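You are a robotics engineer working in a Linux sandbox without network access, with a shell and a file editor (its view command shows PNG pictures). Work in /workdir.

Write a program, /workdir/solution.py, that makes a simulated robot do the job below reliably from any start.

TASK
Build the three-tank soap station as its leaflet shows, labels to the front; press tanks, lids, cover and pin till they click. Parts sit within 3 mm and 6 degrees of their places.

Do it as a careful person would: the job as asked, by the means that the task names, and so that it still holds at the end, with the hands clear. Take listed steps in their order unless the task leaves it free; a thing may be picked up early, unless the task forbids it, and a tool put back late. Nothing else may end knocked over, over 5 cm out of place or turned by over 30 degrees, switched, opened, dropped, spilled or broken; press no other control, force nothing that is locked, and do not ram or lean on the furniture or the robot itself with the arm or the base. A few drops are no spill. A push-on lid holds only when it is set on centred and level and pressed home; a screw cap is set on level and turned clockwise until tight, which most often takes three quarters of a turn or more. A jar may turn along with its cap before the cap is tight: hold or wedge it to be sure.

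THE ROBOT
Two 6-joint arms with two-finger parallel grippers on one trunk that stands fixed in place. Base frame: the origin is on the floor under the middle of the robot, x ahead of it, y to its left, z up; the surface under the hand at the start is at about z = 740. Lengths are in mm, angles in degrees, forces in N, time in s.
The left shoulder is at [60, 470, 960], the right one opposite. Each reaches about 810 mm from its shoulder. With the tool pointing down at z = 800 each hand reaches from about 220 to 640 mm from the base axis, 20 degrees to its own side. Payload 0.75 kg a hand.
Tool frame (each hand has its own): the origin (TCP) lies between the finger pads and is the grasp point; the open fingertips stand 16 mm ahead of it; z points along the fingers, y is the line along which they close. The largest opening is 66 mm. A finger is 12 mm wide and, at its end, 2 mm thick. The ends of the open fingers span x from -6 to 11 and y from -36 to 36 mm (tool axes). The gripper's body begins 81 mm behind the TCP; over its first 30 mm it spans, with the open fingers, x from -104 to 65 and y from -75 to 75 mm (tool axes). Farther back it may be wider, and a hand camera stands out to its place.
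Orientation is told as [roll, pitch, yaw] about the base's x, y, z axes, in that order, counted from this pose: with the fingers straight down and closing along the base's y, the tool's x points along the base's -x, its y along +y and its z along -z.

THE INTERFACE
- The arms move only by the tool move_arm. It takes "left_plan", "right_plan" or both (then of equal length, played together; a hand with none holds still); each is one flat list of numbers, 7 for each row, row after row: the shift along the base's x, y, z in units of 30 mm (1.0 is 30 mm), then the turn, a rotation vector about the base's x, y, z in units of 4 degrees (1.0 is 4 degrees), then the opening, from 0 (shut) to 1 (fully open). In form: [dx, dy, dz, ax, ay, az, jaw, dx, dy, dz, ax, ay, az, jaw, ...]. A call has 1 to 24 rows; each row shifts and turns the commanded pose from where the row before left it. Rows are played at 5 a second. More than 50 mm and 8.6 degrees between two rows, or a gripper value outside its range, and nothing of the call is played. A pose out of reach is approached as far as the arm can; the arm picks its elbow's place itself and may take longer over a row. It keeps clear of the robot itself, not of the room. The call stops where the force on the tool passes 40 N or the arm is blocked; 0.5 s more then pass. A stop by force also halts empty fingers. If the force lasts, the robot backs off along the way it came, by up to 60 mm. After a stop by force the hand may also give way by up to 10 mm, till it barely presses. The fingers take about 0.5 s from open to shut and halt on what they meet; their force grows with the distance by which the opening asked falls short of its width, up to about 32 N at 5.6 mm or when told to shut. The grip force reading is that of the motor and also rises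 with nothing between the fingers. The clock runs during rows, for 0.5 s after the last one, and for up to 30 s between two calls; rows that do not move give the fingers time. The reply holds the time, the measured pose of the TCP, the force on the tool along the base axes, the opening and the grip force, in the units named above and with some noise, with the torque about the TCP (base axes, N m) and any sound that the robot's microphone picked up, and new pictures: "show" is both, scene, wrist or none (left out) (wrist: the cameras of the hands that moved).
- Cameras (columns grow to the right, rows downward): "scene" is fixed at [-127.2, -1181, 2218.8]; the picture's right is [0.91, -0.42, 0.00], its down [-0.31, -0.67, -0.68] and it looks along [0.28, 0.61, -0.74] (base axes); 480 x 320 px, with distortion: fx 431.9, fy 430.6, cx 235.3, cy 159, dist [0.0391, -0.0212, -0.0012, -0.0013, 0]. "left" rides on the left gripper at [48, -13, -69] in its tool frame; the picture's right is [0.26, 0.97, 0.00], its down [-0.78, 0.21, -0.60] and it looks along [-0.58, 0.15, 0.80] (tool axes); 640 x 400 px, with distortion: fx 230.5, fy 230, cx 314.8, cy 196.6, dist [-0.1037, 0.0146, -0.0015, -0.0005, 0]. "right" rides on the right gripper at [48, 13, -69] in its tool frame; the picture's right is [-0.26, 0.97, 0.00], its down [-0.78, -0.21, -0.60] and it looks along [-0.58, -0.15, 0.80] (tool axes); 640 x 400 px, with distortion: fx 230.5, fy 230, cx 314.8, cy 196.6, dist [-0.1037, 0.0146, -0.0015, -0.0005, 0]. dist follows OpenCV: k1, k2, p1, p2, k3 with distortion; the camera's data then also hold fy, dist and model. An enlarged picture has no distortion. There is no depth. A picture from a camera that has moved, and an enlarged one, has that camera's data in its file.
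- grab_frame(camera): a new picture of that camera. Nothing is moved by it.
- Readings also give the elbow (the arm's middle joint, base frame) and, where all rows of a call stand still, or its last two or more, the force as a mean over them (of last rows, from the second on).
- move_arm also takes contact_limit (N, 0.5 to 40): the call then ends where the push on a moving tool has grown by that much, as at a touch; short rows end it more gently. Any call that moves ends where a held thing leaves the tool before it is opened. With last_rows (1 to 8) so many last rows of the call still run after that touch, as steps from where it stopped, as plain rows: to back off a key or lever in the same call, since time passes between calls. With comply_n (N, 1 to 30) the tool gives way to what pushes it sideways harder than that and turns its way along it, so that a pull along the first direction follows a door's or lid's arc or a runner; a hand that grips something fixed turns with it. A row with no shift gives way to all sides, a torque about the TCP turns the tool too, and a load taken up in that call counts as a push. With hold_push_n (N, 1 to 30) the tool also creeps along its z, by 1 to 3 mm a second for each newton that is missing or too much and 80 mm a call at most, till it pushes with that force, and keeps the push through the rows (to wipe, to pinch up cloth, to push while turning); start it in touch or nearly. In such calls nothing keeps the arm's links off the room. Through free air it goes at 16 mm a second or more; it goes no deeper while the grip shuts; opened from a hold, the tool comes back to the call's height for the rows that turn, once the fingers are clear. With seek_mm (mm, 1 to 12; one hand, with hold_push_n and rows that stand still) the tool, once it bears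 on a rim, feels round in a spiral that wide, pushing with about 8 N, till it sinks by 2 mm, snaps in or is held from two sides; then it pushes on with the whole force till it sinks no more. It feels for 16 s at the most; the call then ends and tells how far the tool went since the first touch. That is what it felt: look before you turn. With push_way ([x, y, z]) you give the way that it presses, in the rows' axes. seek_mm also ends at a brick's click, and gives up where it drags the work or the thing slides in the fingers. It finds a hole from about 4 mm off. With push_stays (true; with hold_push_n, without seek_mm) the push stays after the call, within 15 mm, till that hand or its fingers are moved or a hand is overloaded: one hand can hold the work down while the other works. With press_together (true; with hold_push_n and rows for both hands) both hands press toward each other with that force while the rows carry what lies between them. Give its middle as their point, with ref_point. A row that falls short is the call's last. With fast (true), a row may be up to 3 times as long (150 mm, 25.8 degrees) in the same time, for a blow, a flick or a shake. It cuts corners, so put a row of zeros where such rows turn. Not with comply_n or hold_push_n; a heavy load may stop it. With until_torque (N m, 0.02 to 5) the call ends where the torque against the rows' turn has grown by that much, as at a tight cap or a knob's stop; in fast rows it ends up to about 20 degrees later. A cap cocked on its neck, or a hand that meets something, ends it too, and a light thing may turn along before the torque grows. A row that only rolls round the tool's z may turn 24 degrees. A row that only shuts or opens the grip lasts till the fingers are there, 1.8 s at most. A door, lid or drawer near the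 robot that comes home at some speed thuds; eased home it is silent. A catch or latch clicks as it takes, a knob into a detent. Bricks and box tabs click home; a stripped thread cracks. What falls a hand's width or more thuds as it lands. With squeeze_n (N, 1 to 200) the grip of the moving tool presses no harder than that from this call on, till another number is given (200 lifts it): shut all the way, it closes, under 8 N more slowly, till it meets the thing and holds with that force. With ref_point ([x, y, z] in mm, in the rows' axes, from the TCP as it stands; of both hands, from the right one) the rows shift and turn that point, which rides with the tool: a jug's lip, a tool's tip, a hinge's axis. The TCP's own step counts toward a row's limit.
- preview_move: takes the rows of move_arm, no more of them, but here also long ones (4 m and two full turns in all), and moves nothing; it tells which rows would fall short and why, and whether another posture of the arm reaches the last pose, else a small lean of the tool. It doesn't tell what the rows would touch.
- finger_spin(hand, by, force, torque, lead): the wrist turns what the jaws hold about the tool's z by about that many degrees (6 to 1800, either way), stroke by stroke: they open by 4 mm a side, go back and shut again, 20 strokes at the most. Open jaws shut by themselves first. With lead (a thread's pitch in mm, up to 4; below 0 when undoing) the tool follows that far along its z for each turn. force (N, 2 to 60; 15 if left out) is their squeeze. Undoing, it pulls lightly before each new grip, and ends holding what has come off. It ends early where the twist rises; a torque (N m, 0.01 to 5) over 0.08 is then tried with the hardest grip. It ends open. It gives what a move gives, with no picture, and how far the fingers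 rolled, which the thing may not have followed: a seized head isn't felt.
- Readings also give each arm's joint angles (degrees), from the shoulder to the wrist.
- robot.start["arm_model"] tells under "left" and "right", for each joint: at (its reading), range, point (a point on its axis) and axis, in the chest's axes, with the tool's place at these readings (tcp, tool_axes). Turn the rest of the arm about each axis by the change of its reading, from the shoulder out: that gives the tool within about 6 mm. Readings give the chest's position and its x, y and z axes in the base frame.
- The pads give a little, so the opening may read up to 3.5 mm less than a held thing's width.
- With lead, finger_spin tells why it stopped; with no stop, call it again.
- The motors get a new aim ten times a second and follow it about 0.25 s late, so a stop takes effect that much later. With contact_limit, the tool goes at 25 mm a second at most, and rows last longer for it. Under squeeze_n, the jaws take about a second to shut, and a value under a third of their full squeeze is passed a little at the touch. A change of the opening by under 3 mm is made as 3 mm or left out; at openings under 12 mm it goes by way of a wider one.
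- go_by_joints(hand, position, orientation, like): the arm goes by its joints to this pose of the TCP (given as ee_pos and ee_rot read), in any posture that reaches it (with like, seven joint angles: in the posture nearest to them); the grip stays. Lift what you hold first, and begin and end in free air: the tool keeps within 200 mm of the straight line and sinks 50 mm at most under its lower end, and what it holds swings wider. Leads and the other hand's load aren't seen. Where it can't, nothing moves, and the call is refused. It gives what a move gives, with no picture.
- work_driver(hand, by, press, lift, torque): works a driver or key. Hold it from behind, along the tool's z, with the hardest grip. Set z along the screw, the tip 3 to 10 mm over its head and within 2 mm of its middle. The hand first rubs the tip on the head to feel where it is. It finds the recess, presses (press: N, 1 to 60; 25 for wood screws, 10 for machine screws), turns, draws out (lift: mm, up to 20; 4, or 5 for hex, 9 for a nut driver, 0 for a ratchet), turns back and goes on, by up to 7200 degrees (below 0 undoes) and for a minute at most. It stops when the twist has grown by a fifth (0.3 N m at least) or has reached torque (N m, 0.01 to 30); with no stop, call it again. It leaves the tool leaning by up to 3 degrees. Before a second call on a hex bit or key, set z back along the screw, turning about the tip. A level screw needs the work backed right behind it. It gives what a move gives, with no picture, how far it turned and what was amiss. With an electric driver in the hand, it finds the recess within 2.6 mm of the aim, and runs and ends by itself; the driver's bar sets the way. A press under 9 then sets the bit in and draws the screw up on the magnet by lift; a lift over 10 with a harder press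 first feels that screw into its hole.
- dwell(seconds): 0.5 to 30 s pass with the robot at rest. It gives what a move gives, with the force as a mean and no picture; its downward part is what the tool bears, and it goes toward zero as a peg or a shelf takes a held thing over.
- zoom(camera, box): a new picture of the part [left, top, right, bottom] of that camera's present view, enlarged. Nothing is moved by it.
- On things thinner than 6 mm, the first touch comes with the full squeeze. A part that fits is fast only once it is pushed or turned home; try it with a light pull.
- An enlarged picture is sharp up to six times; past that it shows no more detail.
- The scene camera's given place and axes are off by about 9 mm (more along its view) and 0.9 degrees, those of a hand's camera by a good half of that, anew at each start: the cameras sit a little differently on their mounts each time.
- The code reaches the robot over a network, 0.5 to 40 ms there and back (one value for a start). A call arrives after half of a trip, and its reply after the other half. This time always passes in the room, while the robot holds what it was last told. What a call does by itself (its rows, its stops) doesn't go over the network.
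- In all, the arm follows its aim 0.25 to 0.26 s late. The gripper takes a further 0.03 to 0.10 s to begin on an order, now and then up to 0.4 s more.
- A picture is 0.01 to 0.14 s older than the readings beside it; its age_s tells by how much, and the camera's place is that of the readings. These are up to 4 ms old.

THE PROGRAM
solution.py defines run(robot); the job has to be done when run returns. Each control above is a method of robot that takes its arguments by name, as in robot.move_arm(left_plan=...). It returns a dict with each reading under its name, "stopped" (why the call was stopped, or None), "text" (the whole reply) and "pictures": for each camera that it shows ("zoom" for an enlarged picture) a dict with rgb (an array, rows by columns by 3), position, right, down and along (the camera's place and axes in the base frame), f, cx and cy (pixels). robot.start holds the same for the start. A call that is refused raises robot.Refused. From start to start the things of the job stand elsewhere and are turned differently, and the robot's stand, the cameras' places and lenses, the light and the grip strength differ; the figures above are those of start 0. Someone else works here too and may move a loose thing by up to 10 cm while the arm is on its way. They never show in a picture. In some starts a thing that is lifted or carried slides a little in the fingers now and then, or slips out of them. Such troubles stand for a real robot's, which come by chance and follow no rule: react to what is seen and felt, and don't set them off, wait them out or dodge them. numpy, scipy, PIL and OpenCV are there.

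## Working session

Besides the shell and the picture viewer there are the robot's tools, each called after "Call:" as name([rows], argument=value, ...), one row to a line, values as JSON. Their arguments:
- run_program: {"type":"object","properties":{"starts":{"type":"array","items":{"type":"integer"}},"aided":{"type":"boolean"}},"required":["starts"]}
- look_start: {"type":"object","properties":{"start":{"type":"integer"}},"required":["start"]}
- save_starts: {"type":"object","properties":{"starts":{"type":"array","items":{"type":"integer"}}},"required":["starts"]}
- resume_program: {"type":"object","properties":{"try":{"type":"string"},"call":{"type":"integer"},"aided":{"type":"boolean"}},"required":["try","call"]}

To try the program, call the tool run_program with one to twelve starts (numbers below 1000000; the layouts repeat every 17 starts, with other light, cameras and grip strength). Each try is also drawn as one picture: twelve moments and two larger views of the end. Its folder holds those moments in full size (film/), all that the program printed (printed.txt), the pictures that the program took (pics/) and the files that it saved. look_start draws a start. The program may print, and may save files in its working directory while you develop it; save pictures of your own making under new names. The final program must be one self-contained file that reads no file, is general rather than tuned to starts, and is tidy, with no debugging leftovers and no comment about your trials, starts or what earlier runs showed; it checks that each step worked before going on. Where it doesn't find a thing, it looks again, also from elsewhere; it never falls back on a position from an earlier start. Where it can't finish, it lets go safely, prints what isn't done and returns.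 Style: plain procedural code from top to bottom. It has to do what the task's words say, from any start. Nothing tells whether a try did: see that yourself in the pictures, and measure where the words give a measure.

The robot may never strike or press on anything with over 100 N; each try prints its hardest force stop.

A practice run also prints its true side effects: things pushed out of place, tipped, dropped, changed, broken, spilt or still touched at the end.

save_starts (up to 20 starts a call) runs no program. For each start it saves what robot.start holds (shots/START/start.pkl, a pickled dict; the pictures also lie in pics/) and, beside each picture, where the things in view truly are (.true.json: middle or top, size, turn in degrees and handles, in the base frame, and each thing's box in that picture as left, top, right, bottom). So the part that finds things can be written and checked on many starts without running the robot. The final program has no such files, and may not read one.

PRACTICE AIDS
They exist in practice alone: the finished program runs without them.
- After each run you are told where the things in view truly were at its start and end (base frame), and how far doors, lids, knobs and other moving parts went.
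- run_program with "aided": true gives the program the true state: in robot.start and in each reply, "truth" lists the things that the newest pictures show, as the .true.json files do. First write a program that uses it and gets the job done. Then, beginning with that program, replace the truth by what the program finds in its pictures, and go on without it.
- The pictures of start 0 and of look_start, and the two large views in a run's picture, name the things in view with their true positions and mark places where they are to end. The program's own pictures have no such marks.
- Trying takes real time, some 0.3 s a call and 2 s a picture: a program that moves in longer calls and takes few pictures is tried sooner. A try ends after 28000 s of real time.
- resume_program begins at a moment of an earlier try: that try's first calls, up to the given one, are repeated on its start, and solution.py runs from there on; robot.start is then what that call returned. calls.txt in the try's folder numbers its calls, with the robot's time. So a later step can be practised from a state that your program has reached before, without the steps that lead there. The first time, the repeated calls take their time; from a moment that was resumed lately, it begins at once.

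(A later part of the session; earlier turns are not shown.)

```bash
cd /workdir; cat src/30_vision.py src/40_motion.py
```

```text
# ----------------------------------------------------------------------------
# Pictures, and fitting a shape's edges to them
# ----------------------------------------------------------------------------

def camera_of(picture):
    u, _, vt = np.linalg.svd(np.array([picture["right"], picture["down"], picture["along"]]).T)
    return pose(picture["position"], u @ vt)


def make_view(picture, T, cast, fingers):
    """A picture without distortion, with its camera's pose and colour cast, and the fingers before it."""
    rgb, f = np.asarray(picture["rgb"]), picture["f"]
    K = np.array([[f, 0, picture["cx"]], [0, picture.get("fy", f), picture["cy"]], [0, 0, 1.0]])
    if picture.get("dist") is not None:
        maps = cv2.initUndistortRectifyMap(K, np.array(picture["dist"], float), None, K,
                                           rgb.shape[1::-1], cv2.CV_32FC1)
        rgb = cv2.remap(rgb, *maps, cv2.INTER_CUBIC, borderMode=cv2.BORDER_REPLICATE)
    return Record(rgb=rgb, K=K, T=T, cast=cast, fingers=fingers, size=np.array(rgb.shape[1::-1]), cache={})


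def halved(view, times=1):
    for _ in range(times):
        if "half" not in view.cache:
            rgb = cv2.pyrDown(view.rgb)
            view.cache["half"] = Record(rgb=rgb, K=view.K * [[0.5], [0.5], [1]], cast=view.cast, fingers=view.fingers,
                                        size=np.array(rgb.shape[1::-1]), cache={})
        view.cache["half"].T, view = view.T, view.cache["half"]
    return view


def project(view, points):
    p = (points - view.T[:3, 3]) @ view.T[:3, :3]
    return p[..., :2] / np.maximum(p[..., 2:], 1.0) * view.K[[0, 1], [0, 1]] + view.K[:2, 2], p[..., 2]


def rays(view, pixels):
    flat = (np.asarray(pixels, float) - view.K[:2, 2]) / view.K[[0, 1], [0, 1]]
    return np.concatenate([flat, np.ones_like(flat[..., :1])], -1) @ view.T[:3, :3].T


def in_picture(view, pixels, depth, margin=4):
    return (depth > 15) & np.all((pixels > margin) & (pixels < view.size - 1 - margin), -1)


def gradients(image, blur):
    image = cv2.GaussianBlur(image.astype(np.float32), (0, 0), blur)
    return [cv2.Sobel(image, cv2.CV_32F, *d, scale=1 / 8).reshape(*image.shape[:2], -1) for d in ((1, 0), (0, 1))]


def brightness_gradients(view):
    if "light" not in view.cache:
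        view.cache["light"] = gradients(100 * np.log(view.rgb + np.float32(40)), 1.0)
    return view.cache["light"]


def chroma(rgb):
    """Red and blue against green, as logarithms."""
    light = np.log(cv2.GaussianBlur(rgb.astype(np.float32), (0, 0), 1.0) + 8)
    return light[..., ::2] - light[..., 1:2]


def colour_map(view, colour):
    """How plainly each pixel has a colour, from 0 to 1."""
    if colour not in view.cache:
        red, blue = np.moveaxis(chroma(view.rgb) - np.float32(view.cast), -1, 0)
        lead = {"green": lambda: np.minimum(-red - 0.03, -blue + 0.02) / 0.15,
                "blue": lambda: np.minimum(-red - 0.04, blue) / 0.13,
                "red": lambda: (red + 1.1 * blue - 0.1) / 0.3,
                "orange": lambda: np.minimum(red + 0.1 * blue - 0.2, -blue - 0.3) / 0.17,
                "amber": lambda: np.minimum(((red - blue) * (view.rgb[..., 1] / np.float32(160) + 0.4) - 0.38) / 0.22,
                                            (red + 0.3 * blue + 0.02) / 0.08),
                "grey": lambda: (0.16 - np.hypot(red, blue)) / 0.09}[colour]()
        view.cache[colour] = np.clip(lead, 0, 1)
    return view.cache[colour]


def colour_gradients(view, colour):
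    if ("slope", colour) not in view.cache:
        view.cache["slope", colour] = gradients(colour_map(view, colour), 1.3)
    return view.cache["slope", colour]


def behind(view, points, others):
    """Which points the fingers or other things hide from the camera."""
    eye, hidden = view.T[:3, 3], np.zeros(len(points), bool)
    for shape, T in [(finger, view.T @ T) for finger, T in view.fingers] + list(others):
        lines, middle = points - eye, apply(T, shape.centre) - eye
        share = np.clip(lines @ middle / np.sum(lines * lines, 1), 0, 1)
        near = (np.linalg.norm(lines * share[:, None] - middle, axis=1) < shape.radius) & ~hidden
        if near.any():
            back = inv(T)
            hidden[near] = ray_hits(shape, apply(back, eye), apply(back, points[near]))
    return hidden


def visible_edges(shape, T, view, others=()):
    """The shape's edge samples that the view shows: where, which way, and whether on its outline."""
    eye = apply(inv(T), view.T[:3, 3])
    sight = unit(eye - shape.points)
    front1, front2 = np.sum(shape.n1 * sight, 1) > 0, np.sum(shape.n2 * sight, 1) > 0
    rim = front1 != front2
    index = np.flatnonzero((rim | (front1 & ~shape.smooth)) & in_picture(view, *project(view, apply(T, shape.points))))
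    sight, rim, points, tangent = sight[index], rim[index], shape.points[index], shape.tangent[index]
    n1, n2, bevel = shape.n1[index], shape.n2[index], shape.bevel[index, None]
    across = np.cross(tangent, sight)
    lengthwise = np.linalg.norm(across, axis=1) < 0.15
    across = unit(across) * np.where(np.sum(across * (n1 + n2), 1) < 0, -1, 1)[:, None]
    hidden = lengthwise | ray_hits(shape, eye, points + 0.5 * sight + 0.15 * unit(n1 + n2))
    outer = rim & ~ray_hits(shape, eye, points + 0.7 * across, far=9.0)
    points = points + bevel * (np.where(rim[:, None], across, unit(n1 + n2)) - n1 - n2)
    world = apply(T, points)
    keep = ~hidden & ~behind(view, world + 1.5 * sight @ T[:3, :3].T, others)
    world, across = world[keep], across[keep] @ T[:3, :3].T
    pixels, depth = project(view, world)
    way = unit(project(view, world + 0.1 * tangent[keep] @ T[:3, :3].T)[0] - pixels)
    normal = np.c_[-way[:, 1], way[:, 0]]
    normal *= np.where(np.sum(normal * (project(view, world + 0.1 * across)[0] - pixels), 1) < 0, -1, 1)[:, None]
    return Record(index=index[keep], points=points[keep], pixels=pixels, depth=depth, normal=normal,
                  outer=outer[keep], view=view)


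def sample_gradient(grads, edges, reach):
    """The gradient across and along each edge, on a line of pixels across it."""
    n, offsets = edges.normal[:, None], np.arange(-reach, reach + 1)[None, :, None]
    way = np.stack([-n[..., 1], n[..., 0]], -1)
    total = 0
    for side in (-1.5, 0, 1.5):
        at = (edges.pixels[:, None] + offsets * n + side * way).astype(np.float32)
        total = total + np.array([cv2.remap(g, at, None, cv2.INTER_LINEAR).reshape(*at.shape[:2], -1) for g in grads]) / 3
    return total[0] * n[..., :1] + total[1] * n[..., 1:], total[0] * way[..., :1] + total[1] * way[..., 1:]


def edge_candidates(edges, reach, colour, count=4):
    """The best few picture edges near each sample: offsets (px) and merits (0 to 1)."""
    across, along = sample_gradient(brightness_gradients(edges.view), edges, reach)
    strength = np.linalg.norm(across, axis=-1)
    merit = np.maximum(strength - 1.5 * np.linalg.norm(along, axis=-1) - 0.4, 0)
    merit = merit / (merit + 1.5)
    if colour:
        fall = -sample_gradient(colour_gradients(edges.view, colour), edges, reach)[0][..., 0]
        fall = np.maximum(fall, 0)
        merit = np.where(edges.outer[:, None], merit * (0.15 + fall / (fall + 0.04)), merit * 0.5)
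    left, middle, right = strength[:, :-2], strength[:, 1:-1], strength[:, 2:]
    merit = np.where((middle > left) & (middle >= right), merit[:, 1:-1], 0)
    offset = np.arange(1 - reach, reach) + np.clip(0.5 * (left - right) / np.minimum(left - 2 * middle + right, -1e-6), -.5, .5)
    best = np.argsort(-merit, axis=1)[:, :count]
    return np.take_along_axis(offset, best, 1), np.take_along_axis(merit, best, 1)


def pixel_slopes(edges, world, origin):
    """How each sample moves across its edge (px) with a step of the pose."""
    view = edges.view
    p = (world - view.T[:3, 3]) @ view.T[:3, :3]
    n = edges.normal * view.K[[0, 1], [0, 1]] / p[:, 2:]
    g = np.c_[n, -np.sum(n * p[:, :2], 1) / p[:, 2]] @ view.T[:3, :3].T
    return np.c_[g, np.cross(world - origin, g) * DEG]


def match_edges(edges, world, sigma):
    """Each sample's likeliest picture edge: its offset from the sample and a robust weight."""
    moved = np.sum((project(edges.view, world)[0] - edges.pixels) * edges.normal, 1)
    miss = edges.offsets - moved[:, None]
    weight = edges.merits / (1 + (miss / sigma) ** 2) ** 2
    best = np.argmax(weight, 1)[:, None]
    return np.take_along_axis(miss, best, 1)[:, 0], np.take_along_axis(weight, best, 1)[:, 0]


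def pull_of_edges(sets, T, sigma, slop):
    """The normal equations that draw the samples onto their picture edges, and how much of them match."""
    H, g, total = np.zeros((6, 6)), np.zeros(6), 0.0
    for edges in sets:
        world = apply(T, edges.points)
        miss, weight = match_edges(edges, world, sigma)
        J = pixel_slopes(edges, world, T[:3, 3])
        noise = max(0.5, sigma / 3) ** 2 + (slop * edges.view.K[0, 0] / edges.depth) ** 2
        share = weight * min(1.0, 60 / len(weight)) / noise
        H, g, total = H + J.T @ (J * share[:, None]), g + J.T @ (share * miss), total + weight.sum()
    return H, g, total


def fit_pose(shape, T, views, prior, colour=None, others=(), reaches=(12, 6, 4), anchor=None):
    """Refines a pose on the views' edges, held toward the anchor by the prior's information.
    The score is that of the closest match; the pose then allows for the shape's slop."""
    anchor = T if anchor is None else anchor
    result = Record(T=T, matched=T, info=np.zeros((6, 6)), score=0.0, count=0, worth=0.0)
    for reach in reaches:
        sets = [e for e in (visible_edges(shape, T, v, others) for v in views) if len(e.index) > 3]
        count = sum(len(e.index) for e in sets)
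        if count < 12:
            return result
        for edges in sets:
            edges.offsets, edges.merits = edge_candidates(edges, reach + 1, colour)
        for sigma in np.array([0.6, 0.45, 0.3, 0.25]) * reach:
            H, g, _ = pull_of_edges(sets, T, sigma, 0.0)
            T = stepped(T, np.linalg.solve(H + prior, g + prior @ step_between(T, anchor)))
    H, g, total = pull_of_edges(sets, T, sigma, shape.slop)
    chance = sum(np.sum(np.where(edges.outer | (colour is None), 0.24, 0.12)) for edges in sets)
    return Record(T=stepped(T, np.linalg.solve(H + prior, g + prior @ step_between(T, anchor))), matched=T, info=H,
                  score=total / count, count=count, worth=total - chance)


def edge_maps(view, spread, colour=None):
    """For each direction, how near each pixel is to an edge (or to the colour's outline) facing that way."""
    key = ("maps", spread, colour)
    if key not in view.cache:
        gx, gy = colour_gradients(view, colour) if colour else brightness_gradients(view)
        gx, gy, maps = gx.mean(-1), gy.mean(-1), []
        disc = cv2.getStructuringElement(cv2.MORPH_ELLIPSE, (2 * spread + 1,) * 2)
        for a in np.arange(16 if colour else 8) * np.pi / 8:
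            c, s = np.float32(np.cos(a)), np.float32(np.sin(a))
            across, along = cv2.blur(gx * c + gy * s, (3, 3)), cv2.blur(np.abs(gy * c - gx * s), (3, 3))
            merit = np.maximum((-30 * across - 30 * along if colour else np.abs(across) - 1.5 * along) - 0.3, 0)
            near = cv2.GaussianBlur(cv2.dilate(merit / (merit + 1.5), disc), (0, 0), 0.7 * spread)
            maps.append(np.uint8(255 * near + 0.5))
        view.cache[key] = np.array(maps)
    return view.cache[key]


def score_steps(edges, T, steps, spread, colour=None, most=250):
    """How well the edges would lie on the picture after each of many steps of the pose."""
    use = np.flatnonzero(edges.outer) if colour else np.arange(len(edges.index))
    if len(use) < 8:
        return np.zeros(len(steps))
    use = use[::len(use) // most + 1]
    turns = Rotation.from_rotvec(steps[:, 3:] * DEG).as_matrix()
    world = (edges.points[use] @ T[:3, :3].T) @ turns.transpose(0, 2, 1) + (T[:3, 3] + steps[:, :3])[:, None]
    pixels, depth = project(edges.view, world)
    seen = in_picture(edges.view, pixels, depth)
    x, y = np.moveaxis(np.where(seen[..., None], pixels + 0.5, 0).astype(int), -1, 0)
    maps = edge_maps(edges.view, spread, colour)
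    direction = np.round(np.arctan2(edges.normal[use, 1], edges.normal[use, 0]) * 8 / np.pi).astype(int) % len(maps)
    return np.where(seen, maps[direction, y, x] / 255, 0.15).mean(1)


def best_steps(shape, T, view, steps, spread, colour, others, count):
    """The poses after the best few of the steps that differ in the picture."""
    scores = score_steps(visible_edges(shape, T, view, others), T, steps, spread, colour)
    corners, found = shape.corners[::len(shape.corners) // 12 + 1], []
    for i in np.argsort(-scores)[:150]:
        guess = stepped(T, steps[i])
        pixels = project(view, apply(guess, corners))[0]
        if all(np.median(np.linalg.norm(pixels - p, axis=1)) > 1.5 * spread for _, p in found):
            found.append((guess, pixels))
            if len(found) == count:
                break
    return [guess for guess, _ in found]


def search_pose(shape, T, view, cov, colour=None, others=(), tries=3, samples=1500):
    """A few likely poses round T, by random steps that narrow on the best."""
    rng, root = np.random.default_rng(1), np.linalg.cholesky(cov).T
    poses = best_steps(shape, T, view, rng.normal(size=(samples, 6)) @ root, 6, colour, others, tries)
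    for k, spread in enumerate((6, 4, 2)):
        steps = rng.normal(size=(500, 6)) @ root * rng.random((500, 1)) * 0.4 / 2 ** k
        scores = [score_steps(visible_edges(shape, guess, view, others), guess, steps, spread, colour) for guess in poses]
        poses = [stepped(guess, steps[np.argsort(-score)[:4]].mean(0)) for guess, score in zip(poses, scores)]
    return poses


def coarseness(shape, T, cov, view):
    """How often to halve a view till the doubt of the pose spans a few pixels only."""
    depth = max(project(view, apply(T, shape.centre))[1], 40)
    doubt = np.sqrt(np.diag(cov)[:3].max() + np.diag(cov)[3:].max() * (0.7 * shape.radius * DEG) ** 2)
    scale = view.K[0, 0] / depth
    return int(np.clip(min(np.log2(doubt * scale / 4), np.log2(shape.radius * scale / 22)), 0, 3))


def locate(shape, T, cov, views, colour=None, others=(), tries=2, samples=1500):
    """The best fit of a shape that is thought to be at T, with that covariance, in views from one place."""
    prior, fits = np.linalg.inv(cov), []
    coarse = coarseness(shape, T, cov, views[0])
    for guess in [T] + search_pose(shape, T, halved(views[0], coarse), cov, colour, others, tries, samples):
        steps = [halved(views[0], k) for k in range(coarse, 0, -1)]
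        if len(views) > 1:
            closer = int(np.log2(views[-1].K[0, 0] / views[0].K[0, 0]))
            steps += [views[0]] + [halved(views[-1], k) for k in range(closer - 1, 0, -1)]
        for view in steps:
            guess = fit_pose(shape, guess, [view], prior, colour, others, (6, 4), T).matched
        fit = fit_pose(shape, guess, views, prior, colour, others, (7, 4) if steps else (9, 6, 4), T)
        step = step_between(T, fit.T)
        fit.merit, fit.cov = fit.score - 0.003 * step @ prior @ step, np.linalg.inv(fit.info + prior)
        fits.append(fit)
    return max(fits, key=lambda fit: fit.merit)


# ----------------------------------------------------------------------------
# Moving an arm. The joints lag their aim by sag and friction, which are learnt
# on the way; the aim is kept by counting the rows
# ----------------------------------------------------------------------------

FULL_WIDTH = 66.0
TOUCH = 16.0                                                  # N; less may be the joints' friction
FRICTION = np.array([0.22, 0.85, 0.55, 0.3, 0.3, 0.3])        # degrees
STIFFNESS = np.array([3.5, 3.1, 6.5, 0.9, 2.0, 0.3])          # N m per degree


class Trouble(Exception):
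    """A step did not go as planned."""


def make_arm(start, hand):
    shoulder = np.array(start["arm_model"][hand]["point"][1]) + [0, 0, round(start["chest position"][2])]
    joints = read_joints(start, hand, shoulder)
    side = 1 if hand == "left" else -1
    return Record(hand=hand, side=side, shoulder=shoulder, joints=joints, parked=np.array([12.0 * side, -25, 105, 0, 85, 0]),
                  aim=forward(joints)[0], lag=np.outer(FRICTION, (0, 1, 0)), lean=np.zeros(6),
                  lag_cov=np.array([np.diag([0.3, 0.1 * f, 1.0]) for f in FRICTION]),
                  lens=start["pictures"][hand], camera=inv(read_pose(start, hand)) @ camera_of(start["pictures"][hand]),
                  cast=np.median(chroma(start["pictures"][hand]["rgb"]), axis=(0, 1)), error=np.zeros(18),
                  opening=FULL_WIDTH, width=FULL_WIDTH, held=None, way_back=[])


def take_readings(cell, reply):
    cell.heard, cell.reply = cell.heard + reply["text"], reply
    cell.clicks += reply["text"].count("snap") - reply["text"].count("pop")
    if "heard" in reply["text"] or reply["stopped"]: note("HEARD", [l for l in reply["text"].split("\n") if not l.startswith(("left", "right", "chest", "time_s"))], reply["stopped"])
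    for arm in cell.arms:
        arm.joints = read_joints(reply, arm.hand, arm.shoulder)
        arm.width = reply[arm.hand + "_width"]


def force_on(cell, arm):
    return np.linalg.norm(cell.reply[arm.hand + "_contact_force"])


def base_pose(arm):
    return stepped(pose(arm.shoulder), arm.error[6:12])


def tool_pose(arm, joints=None):
    """Where the tool truly is at these readings, by the errors learnt so far."""
    return base_pose(arm) @ forward((arm.joints if joints is None else joints) + arm.error[:6])[0]


def joints_for(arm, T):
    return backward(inv(base_pose(arm)) @ T) - arm.error[:6]


def lag_terms(arm, joints):
    """What each joint's lag is made of: a constant, friction against its last move, and the lever of the weight."""
    T, places, axes = forward(joints)
    return np.c_[np.ones(6), arm.lean, np.cross(axes, apply(T, -100 * EZ) - places)[:, 2] / 400]


def learn_lag(arm, travel):
    """One Kalman step for each joint that was last driven one way."""
    seen, terms = backward(arm.aim) - arm.joints, lag_terms(arm, arm.joints)
    note("   lag", arm.hand, *np.round(np.r_[travel, arm.joints, seen, arm.lean], 2))
    arm.lag_cov += np.diag([0.003 + 0.001 * travel, 0.0001 + 0.00005 * travel, 0.0001 * travel])
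    for j in np.flatnonzero(arm.lean):
        h, P = terms[j], arm.lag_cov[j]
        gain = P @ h / (h @ P @ h + 0.1 ** 2)
        arm.lag[j] += gain * np.clip(seen[j] - h @ arm.lag[j], -1.5, 1.5)
        arm.lag_cov[j] = P - np.outer(gain, h @ P)
    arm.lag[:, 1] = np.clip(arm.lag[:, 1], 0.3 * FRICTION, 2.5 * FRICTION)


def aim_by_joints(cell, arm, joints):
    """Sends the arm to a posture by its joints, which also tells for sure what its aim is."""
    aim = forward(np.clip(joints, AIM_LOW, AIM_HIGH))[0]
    angles = Rotation.from_matrix(aim[:3, :3] @ np.diag([-1.0, 1, -1])).as_euler("xyz", degrees=True)
    with contextlib.suppress(cell.robot.Refused):
        take_readings(cell, cell.robot.go_by_joints(
            hand=arm.hand, position=(aim[:3, 3] + arm.shoulder).tolist(), orientation=angles.tolist(),
            like=np.insert(joints * MIRROR[arm.hand], 2, 0).tolist()))
        arm.aim = aim


def aim_anew(cell, arm):
    """Aims the arm at where it stands, after a move that was cut short."""
    arm.aim, arm.lean = forward(arm.joints)[0], np.zeros(6)
    aim_by_joints(cell, arm, arm.joints + np.sum(arm.lag * lag_terms(arm, arm.joints), 1))


def send_aims(cell, arm, aims):
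    """Plays tool poses as rows. Returns why the robot stopped, if it did."""
    poses = [arm.aim]
    for aim in aims:
        step = step_between(poses[-1], aim)
        count = int(max(np.linalg.norm(step[:3]) / 48, np.linalg.norm(step[3:]) / 8.3)) + 1
        poses += list(stepped(poses[-1], np.outer(np.arange(1, count + 1) / count, step)))
    poses = np.array(poses)
    rows = np.c_[step_between(poses[:-1], poses[1:]) / [30, 30, 30, 4, 4, 4], np.full(len(poses) - 1, arm.opening / FULL_WIDTH)]
    for first in range(0, len(rows), 24):
        reply = cell.robot.move_arm(**{arm.hand + "_plan": rows[first:first + 24].ravel().tolist()})
        take_readings(cell, reply)
        if reply["stopped"]:
            aim_anew(cell, arm)
            return reply["stopped"]
        arm.aim = poses[min(first + 24, len(rows))]
    return None


def drive(cell, arm, path, torque=None):
    """Moves through joint angles, one a row: through free air, or else with a torque on top to press with."""
    start, reached, aims = arm.joints, arm.joints, []
    for joints in path:
        arm.lean = np.sign(joints - reached) * (np.abs(joints - reached) > 0.04)
        reached = np.where(arm.lean, joints, reached)
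        aims.append(joints + np.sum(arm.lag * lag_terms(arm, joints), 1) + (0 if torque is None else torque / STIFFNESS))
    if stopped := send_aims(cell, arm, forward(np.clip(aims, AIM_LOW, AIM_HIGH))[0]):
        raise Trouble(f"the {arm.hand} arm stopped: {stopped}")
    if torque is None:
        note("   drive", len(path), step_between(forward(path[-1])[0], forward(arm.joints)[0])[:3], cell.reply[arm.hand + "_contact_force"], (10 * (path[-1] - start)).round().astype(int), (100 * (arm.joints - path[-1])).round().astype(int), (100 * arm.lag[:, 1]).round().astype(int))
        if force_on(cell, arm) > 28 or np.abs(arm.joints - path[-1]).max() > 4:
            aim_anew(cell, arm)
            raise Trouble(f"the {arm.hand} arm is held up")
        if force_on(cell, arm) < TOUCH:
            learn_lag(arm, np.abs(arm.joints - start).max())


def relax(cell, arm):
    """Takes the push off the tool, leaving it where it is."""
    drive(cell, arm, [arm.joints], np.zeros(6))


def joint_path(start, end, speed=1.0):
    """Rows from one posture to another, slowing toward the end."""
    poses = forward(np.linspace(start, end, 9))[0]
    distance, angle = gap(poses[:-1], poses[1:])
    count = int(max(distance.max() / 36, angle.max() / 7) * 8 / speed) + 1
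    shares = np.r_[np.arange(1, count), count - 0.4, count - 0.1, count] / count
    return start + np.outer(shares, end - start)


def torque_for(arm, force):
    return jacobian(arm.joints)[:3].T @ force / (1000 * DEG)


def move_tool(cell, arm, end, step=8.0):
    path = line_path(arm, end, step)
    if joint_room(path).min() < -5 or np.abs(np.diff(np.vstack([arm.joints, path]), axis=0)).max() > 25:
        raise Trouble(f"the {arm.hand} arm cannot go straight there")
    drive(cell, arm, path)


def settle(cell, arm, T, within, tries=4):
    """Corrects the tool's pose till it is off by less than so many mm and degrees, or touches something."""
    for _ in range(tries):
        if max(gap(tool_pose(arm), T)) < within or force_on(cell, arm) > TOUCH:
            break
        move_tool(cell, arm, T, 4.0)


def set_jaw(cell, arm, opening):
    arm.opening = opening
    if stopped := send_aims(cell, arm, [arm.aim, arm.aim]):
        raise Trouble(f"the {arm.hand} hand stopped: {stopped}")


def line_path(arm, end, step=8.0):
    start = tool_pose(arm)
    distance, angle = gap(start, end)
    count = int(max(distance / step, angle * 4 / step)) + 1
    return joints_for(arm, stepped(start, np.outer(np.arange(1, count + 1) / count, step_between(start, end))))
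```

```bash
cd /workdir; cat src/80_work.py
```

```text
# ----------------------------------------------------------------------------
# Taking, putting down and fitting parts
# ----------------------------------------------------------------------------

def around(part, T, margin):
    return apply(T, part.shape.centre + (part.shape.corners - part.shape.centre) * (1 + margin / part.shape.radius))


def held_pose(arm):
    return tool_pose(arm) @ arm.in_hand


def still_holds(arm):
    return arm.held is not None and arm.width > max(arm.grip_width - 6, 0.4)


def sight_load(cell, arm, views):
    """Measures how the part sits in the hand: about as it was gripped, unless it has plainly slid.
    Tells whether it was seen there."""
    part, tool = arm.held, tool_pose(arm, views[0].joints)
    if not still_holds(arm):
        raise Trouble(f"the {part.name} has slipped out of the fingers")
    T, others = tool @ arm.gripped, things_in_sight(cell)
    spread = np.kron(np.eye(2), tool[:3, :3])
    spread[:3, 3:] = np.cross(tool[:3, :3].T, T[:3, 3] - apply(tool, PAD)).T * DEG
    refresh(views)
    doubts = [spread @ covariance(*doubt) @ spread.T for doubt in ((1.3, 0.5, 1.3, 0.8, 1.3, 0.8), (6, 1.2, 6, 3, 14, 3))]
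    firm, slid = (locate(part.shape, T, doubt, views, part.tint, others, 3) for doubt in doubts)
    change = step_between(T, slid.T)
    has_slid = slid.worth > max(firm.worth, 0) + 0.06 * slid.count + 2
    if same_pose(part.kind, firm.matched, slid.matched, 2, 4):
        has_slid |= change @ np.linalg.solve(doubts[0] + slid.cov, change) > 14
    elif has_slid:
        by_light = [fit_pose(part.shape, fit.matched, views, np.linalg.inv(doubts[0]), None, others, (4,)) for fit in (firm, slid)]
        has_slid = by_light[1].worth > by_light[0].worth
    note("load", part.name, round(firm.score, 2), firm.count, step_between(arm.gripped, inv(tool) @ firm.T), round(slid.score, 2), step_between(arm.gripped, inv(tool) @ slid.T), "SLID" * int(has_slid))
    fit = slid if has_slid else firm
    if fit.worth < 0.06 * fit.count or fit.count < 30:
        return False
    arm.in_hand = inv(tool) @ fit.T
    note_truth(cell, part, held_pose(arm))
    if has_slid:
        arm.gripped = arm.in_hand
    return True


def take(cell, part, move):
    """Comes up to a part, looks at it once more, grips it and lifts it."""
    arm, known = move.arm, [other for other in cell.parts if other.T is not None]
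    part.T = part.T @ move.twist
    _, opening = crowding(cell, arm, part, part.T @ move.grip, move.width, way_from(cell, part))
    travel(cell, arm, joints_for(arm, part.T @ move.grip @ BACK_OFF), opening)
    wide = photograph(cell, arm)
    sight_marks(cell, arm, [wide])
    drop_the_vanished(cell, wide)
    if any(other.T is None for other in known):
        raise Trouble("something has been moved")
    fit = locate(part.shape, part.T, about_middle(part.kind, part.T, 2.5, 2.5, 2, 1, 1, 2.5),
                 close_up(cell, arm, around(part, part.T, 12)) or [wide], part.tint, things_in_sight(cell, part), 3)
    note("take", part.name, round(fit.score, 2), fit.count, step_between(part.T, fit.T))
    part.sure = False
    if fit.worth < 0.05 * fit.count + 1:
        lose(part)
        raise Trouble(f"the {part.name} does not lie as it did")
    part.T, tool, way = fit.T, fit.T @ move.grip, way_from(cell, part)
    note_truth(cell, part, part.T)
    arm.way_back = [tool @ BACK_OFF]
    move_tool(cell, arm, tool @ pose((0, 0, -16)))
    settle(cell, arm, tool @ pose((0, 0, -16)), 1.5)
    move_tool(cell, arm, tool, 5.0)
    settle(cell, arm, tool, 1.0, 3)
    note("at grip", step_between(tool, tool_pose(arm)))
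    set_jaw(cell, arm, 0.0)
    note("width", arm.width, move.width)
    if not max(move.width - 4.5, 0.4) < arm.width < move.width + 2:
        raise Trouble(f"the fingers missed the {part.name}")
    slip = step_between(inv(move.grip), inv(tool_pose(arm)) @ part.T)
    arm.held, arm.grip_width = part, move.width
    arm.in_hand = arm.gripped = stepped(inv(move.grip), slip * [1, 0, 1, 0, 0, 0])
    out, upright = unit(way[-2]), part.kind is PUMP and tilt_of(part.T) < 30
    if not slide(cell, arm, shifted(tool_pose(arm), (28 if upright else 7) * out), out):
        release(cell, arm)
        raise Trouble(f"the {part.name} sticks")
    arm.way_back = [shifted(tool, shift) for shift in way[-2::-1]]
    draw_back(cell, arm)
    if not sight_load(cell, arm, close_up(cell, arm, around(part, held_pose(arm), 10))):
        raise Trouble(f"the {part.name} is not seen in the hand")


def draw_back(cell, arm):
    """Takes the hand out to free air by the way that was noted as it went in."""
    while arm.way_back:
        move_tool(cell, arm, arm.way_back[0], 6.0)
        del arm.way_back[0]


def release(cell, arm):
    """Opens the fingers a little and draws the hand back."""
    arm.held.T, arm.held = held_pose(arm), None
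    arm.way_back = [tool_pose(arm) @ pose((0, 0, -10)), tool_pose(arm) @ BACK_OFF]
    set_jaw(cell, arm, jaw_for(arm.grip_width - 3))
    draw_back(cell, arm)


def suits(cell, arm, tool, way):
    """Whether the hand can bring its load along a way to a pose, now that it is known how it sits."""
    joints = joints_for(arm, passes(tool, way))
    free = min(arm_clearance(arm, joints, obstacles_of(cell), jaw).min() for jaw in (arm.width, jaw_for(arm.grip_width - 3)))
    return joint_room(joints).min() > -1 and np.ptp(joints, axis=0).max() < 60 and free > -1.5


def put_down(cell, arm, T):
    part, above = arm.held, shifted(T, way_to_rest(arm.held.kind)[0])
    travel(cell, arm, joints_for(arm, above @ inv(arm.in_hand)))
    views = [photograph(cell, arm)]
    sight_marks(cell, arm, views)
    seen = sight_load(cell, arm, views)
    tool, arm.way_back = T @ inv(arm.in_hand), [above @ inv(arm.in_hand)]
    if not suits(cell, arm, tool, way_to_rest(part.kind)):
        arm.way_back = []
        raise Trouble(f"the {part.name} has slid too far to be put down there")
    move_tool(cell, arm, shifted(tool, 6 * EZ))
    settle(cell, arm, shifted(tool, 6 * EZ), 1.5)
    push(cell, arm, shifted(tool, -1.5 * EZ), -EZ, 1.0)
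    note("put", step_between(T, held_pose(arm)))
    relax(cell, arm)
    release(cell, arm)
    part.T, part.sure = T, seen and not part.ambiguous
    part.shunned = [entry for entry in part.shunned if entry[2] == 1]


def set_aside(cell, arm):
    """Puts the held part on a free spot: flat if the present grip allows that, else aslant."""
    part, way = arm.held, way_to_rest(arm.held.kind)
    flat = np.reshape([T @ part.kind.turns for T, risk in relay_poses(cell, part, 3) if risk <= 100], (-1, 4, 4))
    along = (flat @ inv(arm.in_hand))[:, :3, 2]
    for slant in (0, 15, 30, 50, 90):
        angles = np.minimum(np.arccos(np.clip(-along[:, 2], -1, 1)) / DEG, slant)
        spots = pose(flat[:, :3, 3], turn(unit(np.cross(along, -EZ)), angles) @ flat[:, :3, :3])
        spots = shifted(spots, np.outer(BOARD_Z - apply(spots, part.shape.corners)[..., 2].min(1), EZ))
        tools = spots @ inv(arm.in_hand)
        costs = posture_cost(arm, tools, way) + 60 * (1 + tools[:, 2, 2])
        for i in np.argsort(costs)[:80]:
            if costs[i] < np.inf and crowding(cell, arm, part, tools[i], arm.grip_width, way)[0] < 30:
                put_down(cell, arm, spots[i])
                part.sure = False
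                return
    raise Trouble(f"there is no place to put the {part.name}")


def outline_station(cell):
    """Adds the parts that are firmly in place to the edges by which the stand is sighted."""
    firm = [moved_parts(part.kind.solids, part.seat[:3, 3]) for part in cell.parts
            if part.done and part.kind not in (PAN, PLATE)]
    cell.marks["stand"].outline = make_shape(sum(firm, stand_parts()), 3)


def sight_stand(cell, arm, views, least=0.28):
    return sight_mark(cell, "stand", views, blockers_for(cell, arm, cell.marks["stand"]), least)


def stand_in_view(cell, arm, view):
    stand = cell.marks["stand"]
    return len(visible_edges(stand.outline, stand.T, view, blockers_for(cell, arm, stand)).index) > 120


def aim_at_seat(cell, arm, seat, stand_known):
    """The tool's pose that seats the held part, from pictures of it and of the stand.
    A stand whose place is known may be hidden."""
    part, wide = arm.held, photograph(cell, arm)
    near = np.vstack([around(part, held_pose(arm), 15), around(part, cell.marks["stand"].T @ seat, 15)])
    views = [wide] + close_up(cell, arm, near)
    stand = sight_stand(cell, arm, views, 0.22 if stand_known else 0.28)
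    if stand is None and (not stand_known or stand_in_view(cell, arm, wide)):
        raise Trouble("the stand is not seen where it was")
    if not sight_load(cell, arm, views) and not stand_known:
        raise Trouble(f"the {part.name} is not seen in the hand")
    return (cell.marks["stand"].T if stand is None else stand) @ seat @ inv(arm.in_hand)


def push(cell, arm, tool, way, force):
    """Drives the tool toward a pose with that much force on top. Gives how far it stays short.
    A hard push ends with a row that takes the allowance for friction off again."""
    path = line_path(arm, tool, 4.0)
    drive(cell, arm, np.vstack([path, path[-1:]]) if force > 12 else path, torque_for(arm, way * force))
    miss = step_between(tool_pose(arm), tool)
    note("push", force, miss, cell.reply[arm.hand + "_contact_force"], arm.width)
    return miss[:3] @ way


def slide(cell, arm, tool, way):
    """Works the tool along a way to a pose, in short pushes that get harder where it sticks.
    Tells whether it got there."""
    forces = [1.0, 3.0, 6.0, 10.0]
    while (left := step_between(tool_pose(arm), tool)[:3] @ way) > 3 and forces:
        stride = min(left, 8)
        if push(cell, arm, shifted(tool, (stride - left) * way), way, forces[0]) > stride - 2.5:
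            del forces[0]
    return left <= 3


def feel_in(cell, arm, tool, depth):
    """Lowers the part till it is nearly down in its hole, trying round the aim where it sits on the rim or jams."""
    back, across = cell.marks["stand"].T[:3, :2].T
    for x, y in ((0, 0), (0, 0), (0.9, 0), (-0.9, 0), (0, 1.2), (0, -1.2), (1.8, 0.6), (-1.8, -0.6), (2.7, -0.6), (-2.7, 0.6)):
        aim = shifted(tool, x * back + y * across)
        above = shifted(aim, (depth + 3) * EZ)
        move_tool(cell, arm, above, 4.0)
        settle(cell, arm, above, 0.8, 3)
        note("above", step_between(above, tool_pose(arm)))
        entered = shifted(aim, max(depth - 8, 0) * EZ)
        if any(push(cell, arm, entered, -EZ, force) < 3 + (depth > 8) for force in (1.5, 4.0)):
            if slide(cell, arm, shifted(aim, 4 * EZ), -EZ):
                return aim
    raise Trouble(f"the {arm.held.name} does not find its hole")


def snapped(cell):
    return cell.heard.rfind("snap") > cell.heard.rfind("pop")


def press_home(cell, arm, tool, full):
    """Presses down harder and harder: in full, or till a snap is heard. Tells whether something bore the push."""
    short = 0
    try:
        for force in (5, 10, 15, 20, 24, 27, 30):
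            short = push(cell, arm, shifted(tool, EZ * max(tool_pose(arm)[2, 3] - tool[2, 3] - 2, 0)), -EZ, force)
            if short < -4.5 or force_on(cell, arm) > 32 or (not full and force > 12 and snapped(cell)):
                break
    except Trouble as trouble:
        print(trouble)
    drive(cell, arm, [arm.joints], torque_for(arm, -3 * EZ))
    return short >= -4.5


def insert(cell, arm, seat, stand_known=False):
    """Carries the held part to the stand and works it into its seat (a pose in the stand's frame)."""
    part, kind = arm.held, arm.held.kind
    way = way_to_seat(kind) @ cell.marks["stand"].T[:3, :3].T
    tool = cell.marks["stand"].T @ seat @ inv(arm.in_hand)
    if not suits(cell, arm, tool, way):
        raise Trouble(f"this grip does not bring the {part.name} to its seat")
    travel(cell, arm, joints_for(arm, shifted(tool, way[0])))
    tool, before = aim_at_seat(cell, arm, seat, stand_known), arm.in_hand
    if not suits(cell, arm, tool, way):
        raise Trouble(f"the {part.name} has slid too far to be fitted")
    settle(cell, arm, shifted(tool, way[0]), 4.0, 2)
    arm.way_back = [shifted(tool, way[1]), shifted(tool, way[0])]
    move_tool(cell, arm, shifted(tool, way[1]))
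    tool, cell.heard = aim_at_seat(cell, arm, seat, True), ""
    if not same_pose(kind, before, arm.in_hand, 5, 6):
        raise Trouble(f"the {part.name} has been knocked")
    if kind is PAN:
        back = cell.marks["stand"].T[:3, 0]
        for shift in (-28 * back + 3 * EZ, -12 * back + 1.5 * EZ):
            move_tool(cell, arm, shifted(tool, shift), 5.0)
            settle(cell, arm, shifted(tool, shift), 0.8)
        for past in (0.5, 3.5):
            push(cell, arm, shifted(tool, past * back - 0.3 * EZ), back, 0.5)
    else:
        tool = feel_in(cell, arm, tool, kind.depth)
        if kind.press is None:
            slide(cell, arm, tool, -EZ)
        push(cell, arm, tool, -EZ, 2.0)
    if kind.press is None:
        relax(cell, arm)
    elif press_home(cell, arm, tool, False) and not snapped(cell):
        press_home(cell, arm, tool, False)
    part.fitted, part.clicked = True, snapped(cell)
    doubt_mark(cell, "stand", 2.0 if kind is PAN else 1.0, 0.4)
    release(cell, arm)


def bring_fingertips(cell, arm, tool, height):
    """Takes the shut fingers to that height over a tool pose, and learns there how the arm errs."""
    travel(cell, arm, joints_for(arm, shifted(tool, height * EZ)), jaw_for(20))
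    sight_marks(cell, arm, [photograph(cell, arm)])
    set_jaw(cell, arm, 0.0)


def press_on(cell, part, point):
    """Presses a point of a fitted part home with the tips of the shut fingers."""
    choice = best_hand(cell, None, fingertip_poses(apply(part.T, point) + 7 * EZ), np.array([23 * EZ, 0 * EZ]))
    if choice is None:
        raise Trouble(f"no hand can press on the {part.name}")
    arm, on_part = choice[0], inv(part.T) @ choice[1]
    bring_fingertips(cell, arm, choice[1], 21)
    above = part.T @ on_part
    arm.way_back = [shifted(above, 5 * EZ), shifted(above, 23 * EZ)]
    move_tool(cell, arm, above)
    settle(cell, arm, above, 1.2)
    cell.heard = ""
    push(cell, arm, shifted(above, -7 * EZ), -EZ, 1.0)
    press_home(cell, arm, shifted(above, -11 * EZ), part.kind is not PIN)
    part.clicked = snapped(cell) or (part.clicked and "pop" not in cell.heard)
    doubt_mark(cell, "stand", 0.7, 0.3)
    draw_back(cell, arm)


def nudge(cell, part, arm, tool, stroke):
    """Pushes a part along with the shut fingers."""
    on_part = inv(part.T) @ tool
    bring_fingertips(cell, arm, tool, 40)
    tool = part.T @ on_part
    arm.way_back = [shifted(tool, 40 * EZ)]
    move_tool(cell, arm, shifted(tool, 12 * EZ))
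    settle(cell, arm, shifted(tool, 12 * EZ), 1.5)
    move_tool(cell, arm, tool, 5.0)
    settle(cell, arm, tool, 1.5, 2)
    if not part.fitted:
        part.T = shifted(part.T, stroke)
        lose(part)
    arm.way_back = [shifted(tool, stroke - 6 * unit(stroke) + rise * EZ) for rise in (2, 45)]
    move_tool(cell, arm, shifted(tool, stroke), 3.0)
    note("nudged", step_between(shifted(tool, stroke), tool_pose(arm)), cell.reply[arm.hand + "_contact_force"])
    draw_back(cell, arm)


def make_room(cell, part):
    """Helps where no grip will do: puts aside what is in the way, or pushes the part to where it can be taken."""
    part.sure, clearing = False, plan_clearing(cell, part)
    if clearing is None and (nudging := plan_nudge(cell, part)):
        note("nudge", part.name, nudging[0].hand, nudging[2], 180 - tilt_of(nudging[1]))
        nudge(cell, part, *nudging)
    elif clearing := clearing or (part.blocked and plan_thinning(cell, part)):
        other, move = clearing
        note("clear", other.name, other.sure, move.end[:3, 3])
        if other.sure:
            take(cell, other, move)
            put_down(cell, move.arm, move.end)
        else:
            inspect(cell, other)
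            make_room(cell, part)
    else:
        part.blocked += 1
        raise Trouble(f"no grip takes the {part.name} to its seat")


def seen_in_stand(cell, part, toward):
    """The pose of a fitted part in the stand's frame, seen from one side; none where it is not seen."""
    stand, target = cell.marks["stand"], apply(seat_of(cell, part), part.shape.centre)
    for arm in sorted(cell.arms, key=lambda arm: -np.abs(arm.joints - arm.parked).max()):
        side = stand.T[:3, :3] @ np.multiply(toward, (1, arm.side, 1))
        if look_from(cell, arm, target, side, 170 + 0.5 * part.shape.radius, [stand, *cell.parts]):
            break
    else:
        return None
    views = [photograph(cell, arm)] + close_up(cell, arm, around(part, seat_of(cell, part), 38))
    seen = sight_stand(cell, arm, views)
    if seen is None:
        find_stand(cell)
        return None
    left = inv(stand.T) @ part.T
    fit = max((locate(part.shape, seen @ T, about_middle(part.kind, seen @ T, 1.5, 1.5, 2.5, 2, 2, 2), views, part.tint,
                      things_in_sight(cell, part), 2) for T in (left, nearest_seat(part, left))), key=lambda fit: fit.worth)
    miss = apply(seen @ part.seat, part.shape.centre) - apply(fit.T, part.shape.centre)
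    sight, blur = unit(target - views[0].T[:3, 3]), 70 / part.shape.radius
    T = shifted(fit.T, sight * np.clip(sight @ miss, min(-blur, miss[2] / sight[2]), blur))
    note("seat", part.name, round(fit.score, 2), fit.count, round(fit.worth), step_between(nearest_seat(part, inv(seen) @ fit.T), inv(seen) @ fit.T), step_between(fit.T, T)[:3])
    note_truth(cell, part, cell.marks["stand"].T @ inv(seen) @ T)
    return inv(seen) @ T if fit.worth > 0.06 * fit.count + 2 else None


def nearest_seat(part, T):
    seats = part.seat @ part.kind.turns
    return seats[gap(seats, T)[1].argmin()]


def seat_miss(cell, part):
    """How far the part's middle is from its place (in the stand's axes) and how far it is turned."""
    miss = np.full(3, np.inf), np.inf
    for toward in ((-1, 0.3, 0.75), (-1, -0.2, 0.45), (-0.7, 0.6, 0.9)):
        if (T := seen_in_stand(cell, part, toward)) is not None:
            seat, part.T = nearest_seat(part, T), cell.marks["stand"].T @ T
            miss = apply(T, part.shape.centre) - apply(seat, part.shape.centre), gap(seat, T)[1]
            if sits_home(*miss):
                part.T = cell.marks["stand"].T @ seat
                break
    return miss


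def sits_home(shift, angle):
    return np.linalg.norm(shift) < 2.4 and angle < 5.5


def secure(cell, part):
    """Checks a part in its seat, presses it again if need be, and gives it up for taking anew if that fails."""
    kind = part.kind
    if part.clicked and kind in (LID, COVER):
        press_on(cell, part, kind.press[0])
    for again in range(4):
        shift, angle = seat_miss(cell, part)
        if sits_home(shift, angle) and (part.clicked or not kind.press):
            break
        entered = np.linalg.norm(shift[:2]) < 4 and shift[2] < kind.depth - 1 and angle < 8
        if again == 3 or not kind.press or not entered:
            break
        press_on(cell, part, kind.press[(again + 1) % len(kind.press)])
    if not (part.clicked and shift[2] < 3) and not (sits_home(shift, angle) and kind is not TANK):
        part.fitted = part.sure = part.clicked = part.done = False
        raise Trouble(f"the {part.name} does not sit in its place")
    part.done = True
    outline_station(cell)


def fit_part(cell, part):
    """Takes a part from where it lies to its seat."""
    while not part.fitted:
        if not part.sure:
            inspect(cell, part)
        moves = plan_moves(cell, part)
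        if moves is None:
            part.failures += 1
            others_first = any(other.kind is part.kind and not other.done for other in cell.parts if other is not part)
            if part.failures > 1 or part.kind is TANK or not others_first:
                make_room(cell, part)
            return
        move = moves[0]
        note("plan", part.name, [(m.arm.hand, m.width, round(tilt_of(m.end @ m.grip)), round(tilt_of(m.end))) for m in moves])
        hand, seat = int(move.arm is cell.arms[1]), inv(cell.marks["stand"].T) @ move.end
        penalty = 25 + 25 * part.failures
        part.shunned.append((hand, move.grip, 0, penalty))
        take(cell, part, move)
        if not move.final:
            put_down(cell, move.arm, move.end)
            continue
        part.shunned = [entry for entry in part.shunned if entry[2] == 1] + [(hand, move.grip, 1, penalty)]
        try:
            insert(cell, move.arm, seat)
        except Trouble as trouble:
            if not still_holds(move.arm):
                raise
            print(trouble)
            draw_back(cell, move.arm)
            find_stand(cell)
            insert(cell, move.arm, seat, True)
    secure(cell, part)


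def recover(cell):
    """Brings the hands out to free air, empty."""
    for arm in cell.arms:
        if arm.held is not None and not still_holds(arm):
            part, part.T, arm.held = arm.held, held_pose(arm), None
            if np.linalg.norm((part.T - seat_of(cell, part))[:2, 3]) < 12:
                part.fitted = True
            else:
                lose(part)
        if arm.held is None and arm.way_back and arm.opening == 0 and arm.width > 1:
            set_jaw(cell, arm, jaw_for(arm.width))
        draw_back(cell, arm)
        if arm.held is not None:
            set_aside(cell, arm)


def next_part(cell, parts):
    """The part that has given the least trouble. Tanks go in farthest first, while there is room to lean the hand."""
    def rank(part):
        seat = seat_of(cell, part)[:3, 3]
        remote = np.linalg.norm(seat - nearer_arm(cell, seat).shoulder)
        return part.blocked + part.failures // (5 if part.kind is TANK else 1), part.T is None, -remote

    return min(parts, key=rank)


def do_step(cell, parts):
    """Fits the parts of one step of the leaflet, in whatever order works."""
    troubled = False
    while todo := [part for part in parts if not part.done]:
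        part = next_part(cell, todo)
        if part.failures > 11:
            raise Trouble(f"the {part.name} could not be fitted")
        try:
            if troubled:
                recover(cell)
            troubled = False
            checkpoint(cell, part.name)
            if part.T is None or any(other.T is None and other.last is not None for other in cell.parts):
                find_missing(cell)
            if part.T is None:
                part.failures, part.misses = part.failures + 3, []
                raise Trouble(f"the {part.name} is not found")
            fit_part(cell, part)
        except (Trouble, cell.robot.Refused) as trouble:
            print(trouble)
            note("TROUBLE", trouble)
            part.failures, troubled = part.failures + 1, True
```

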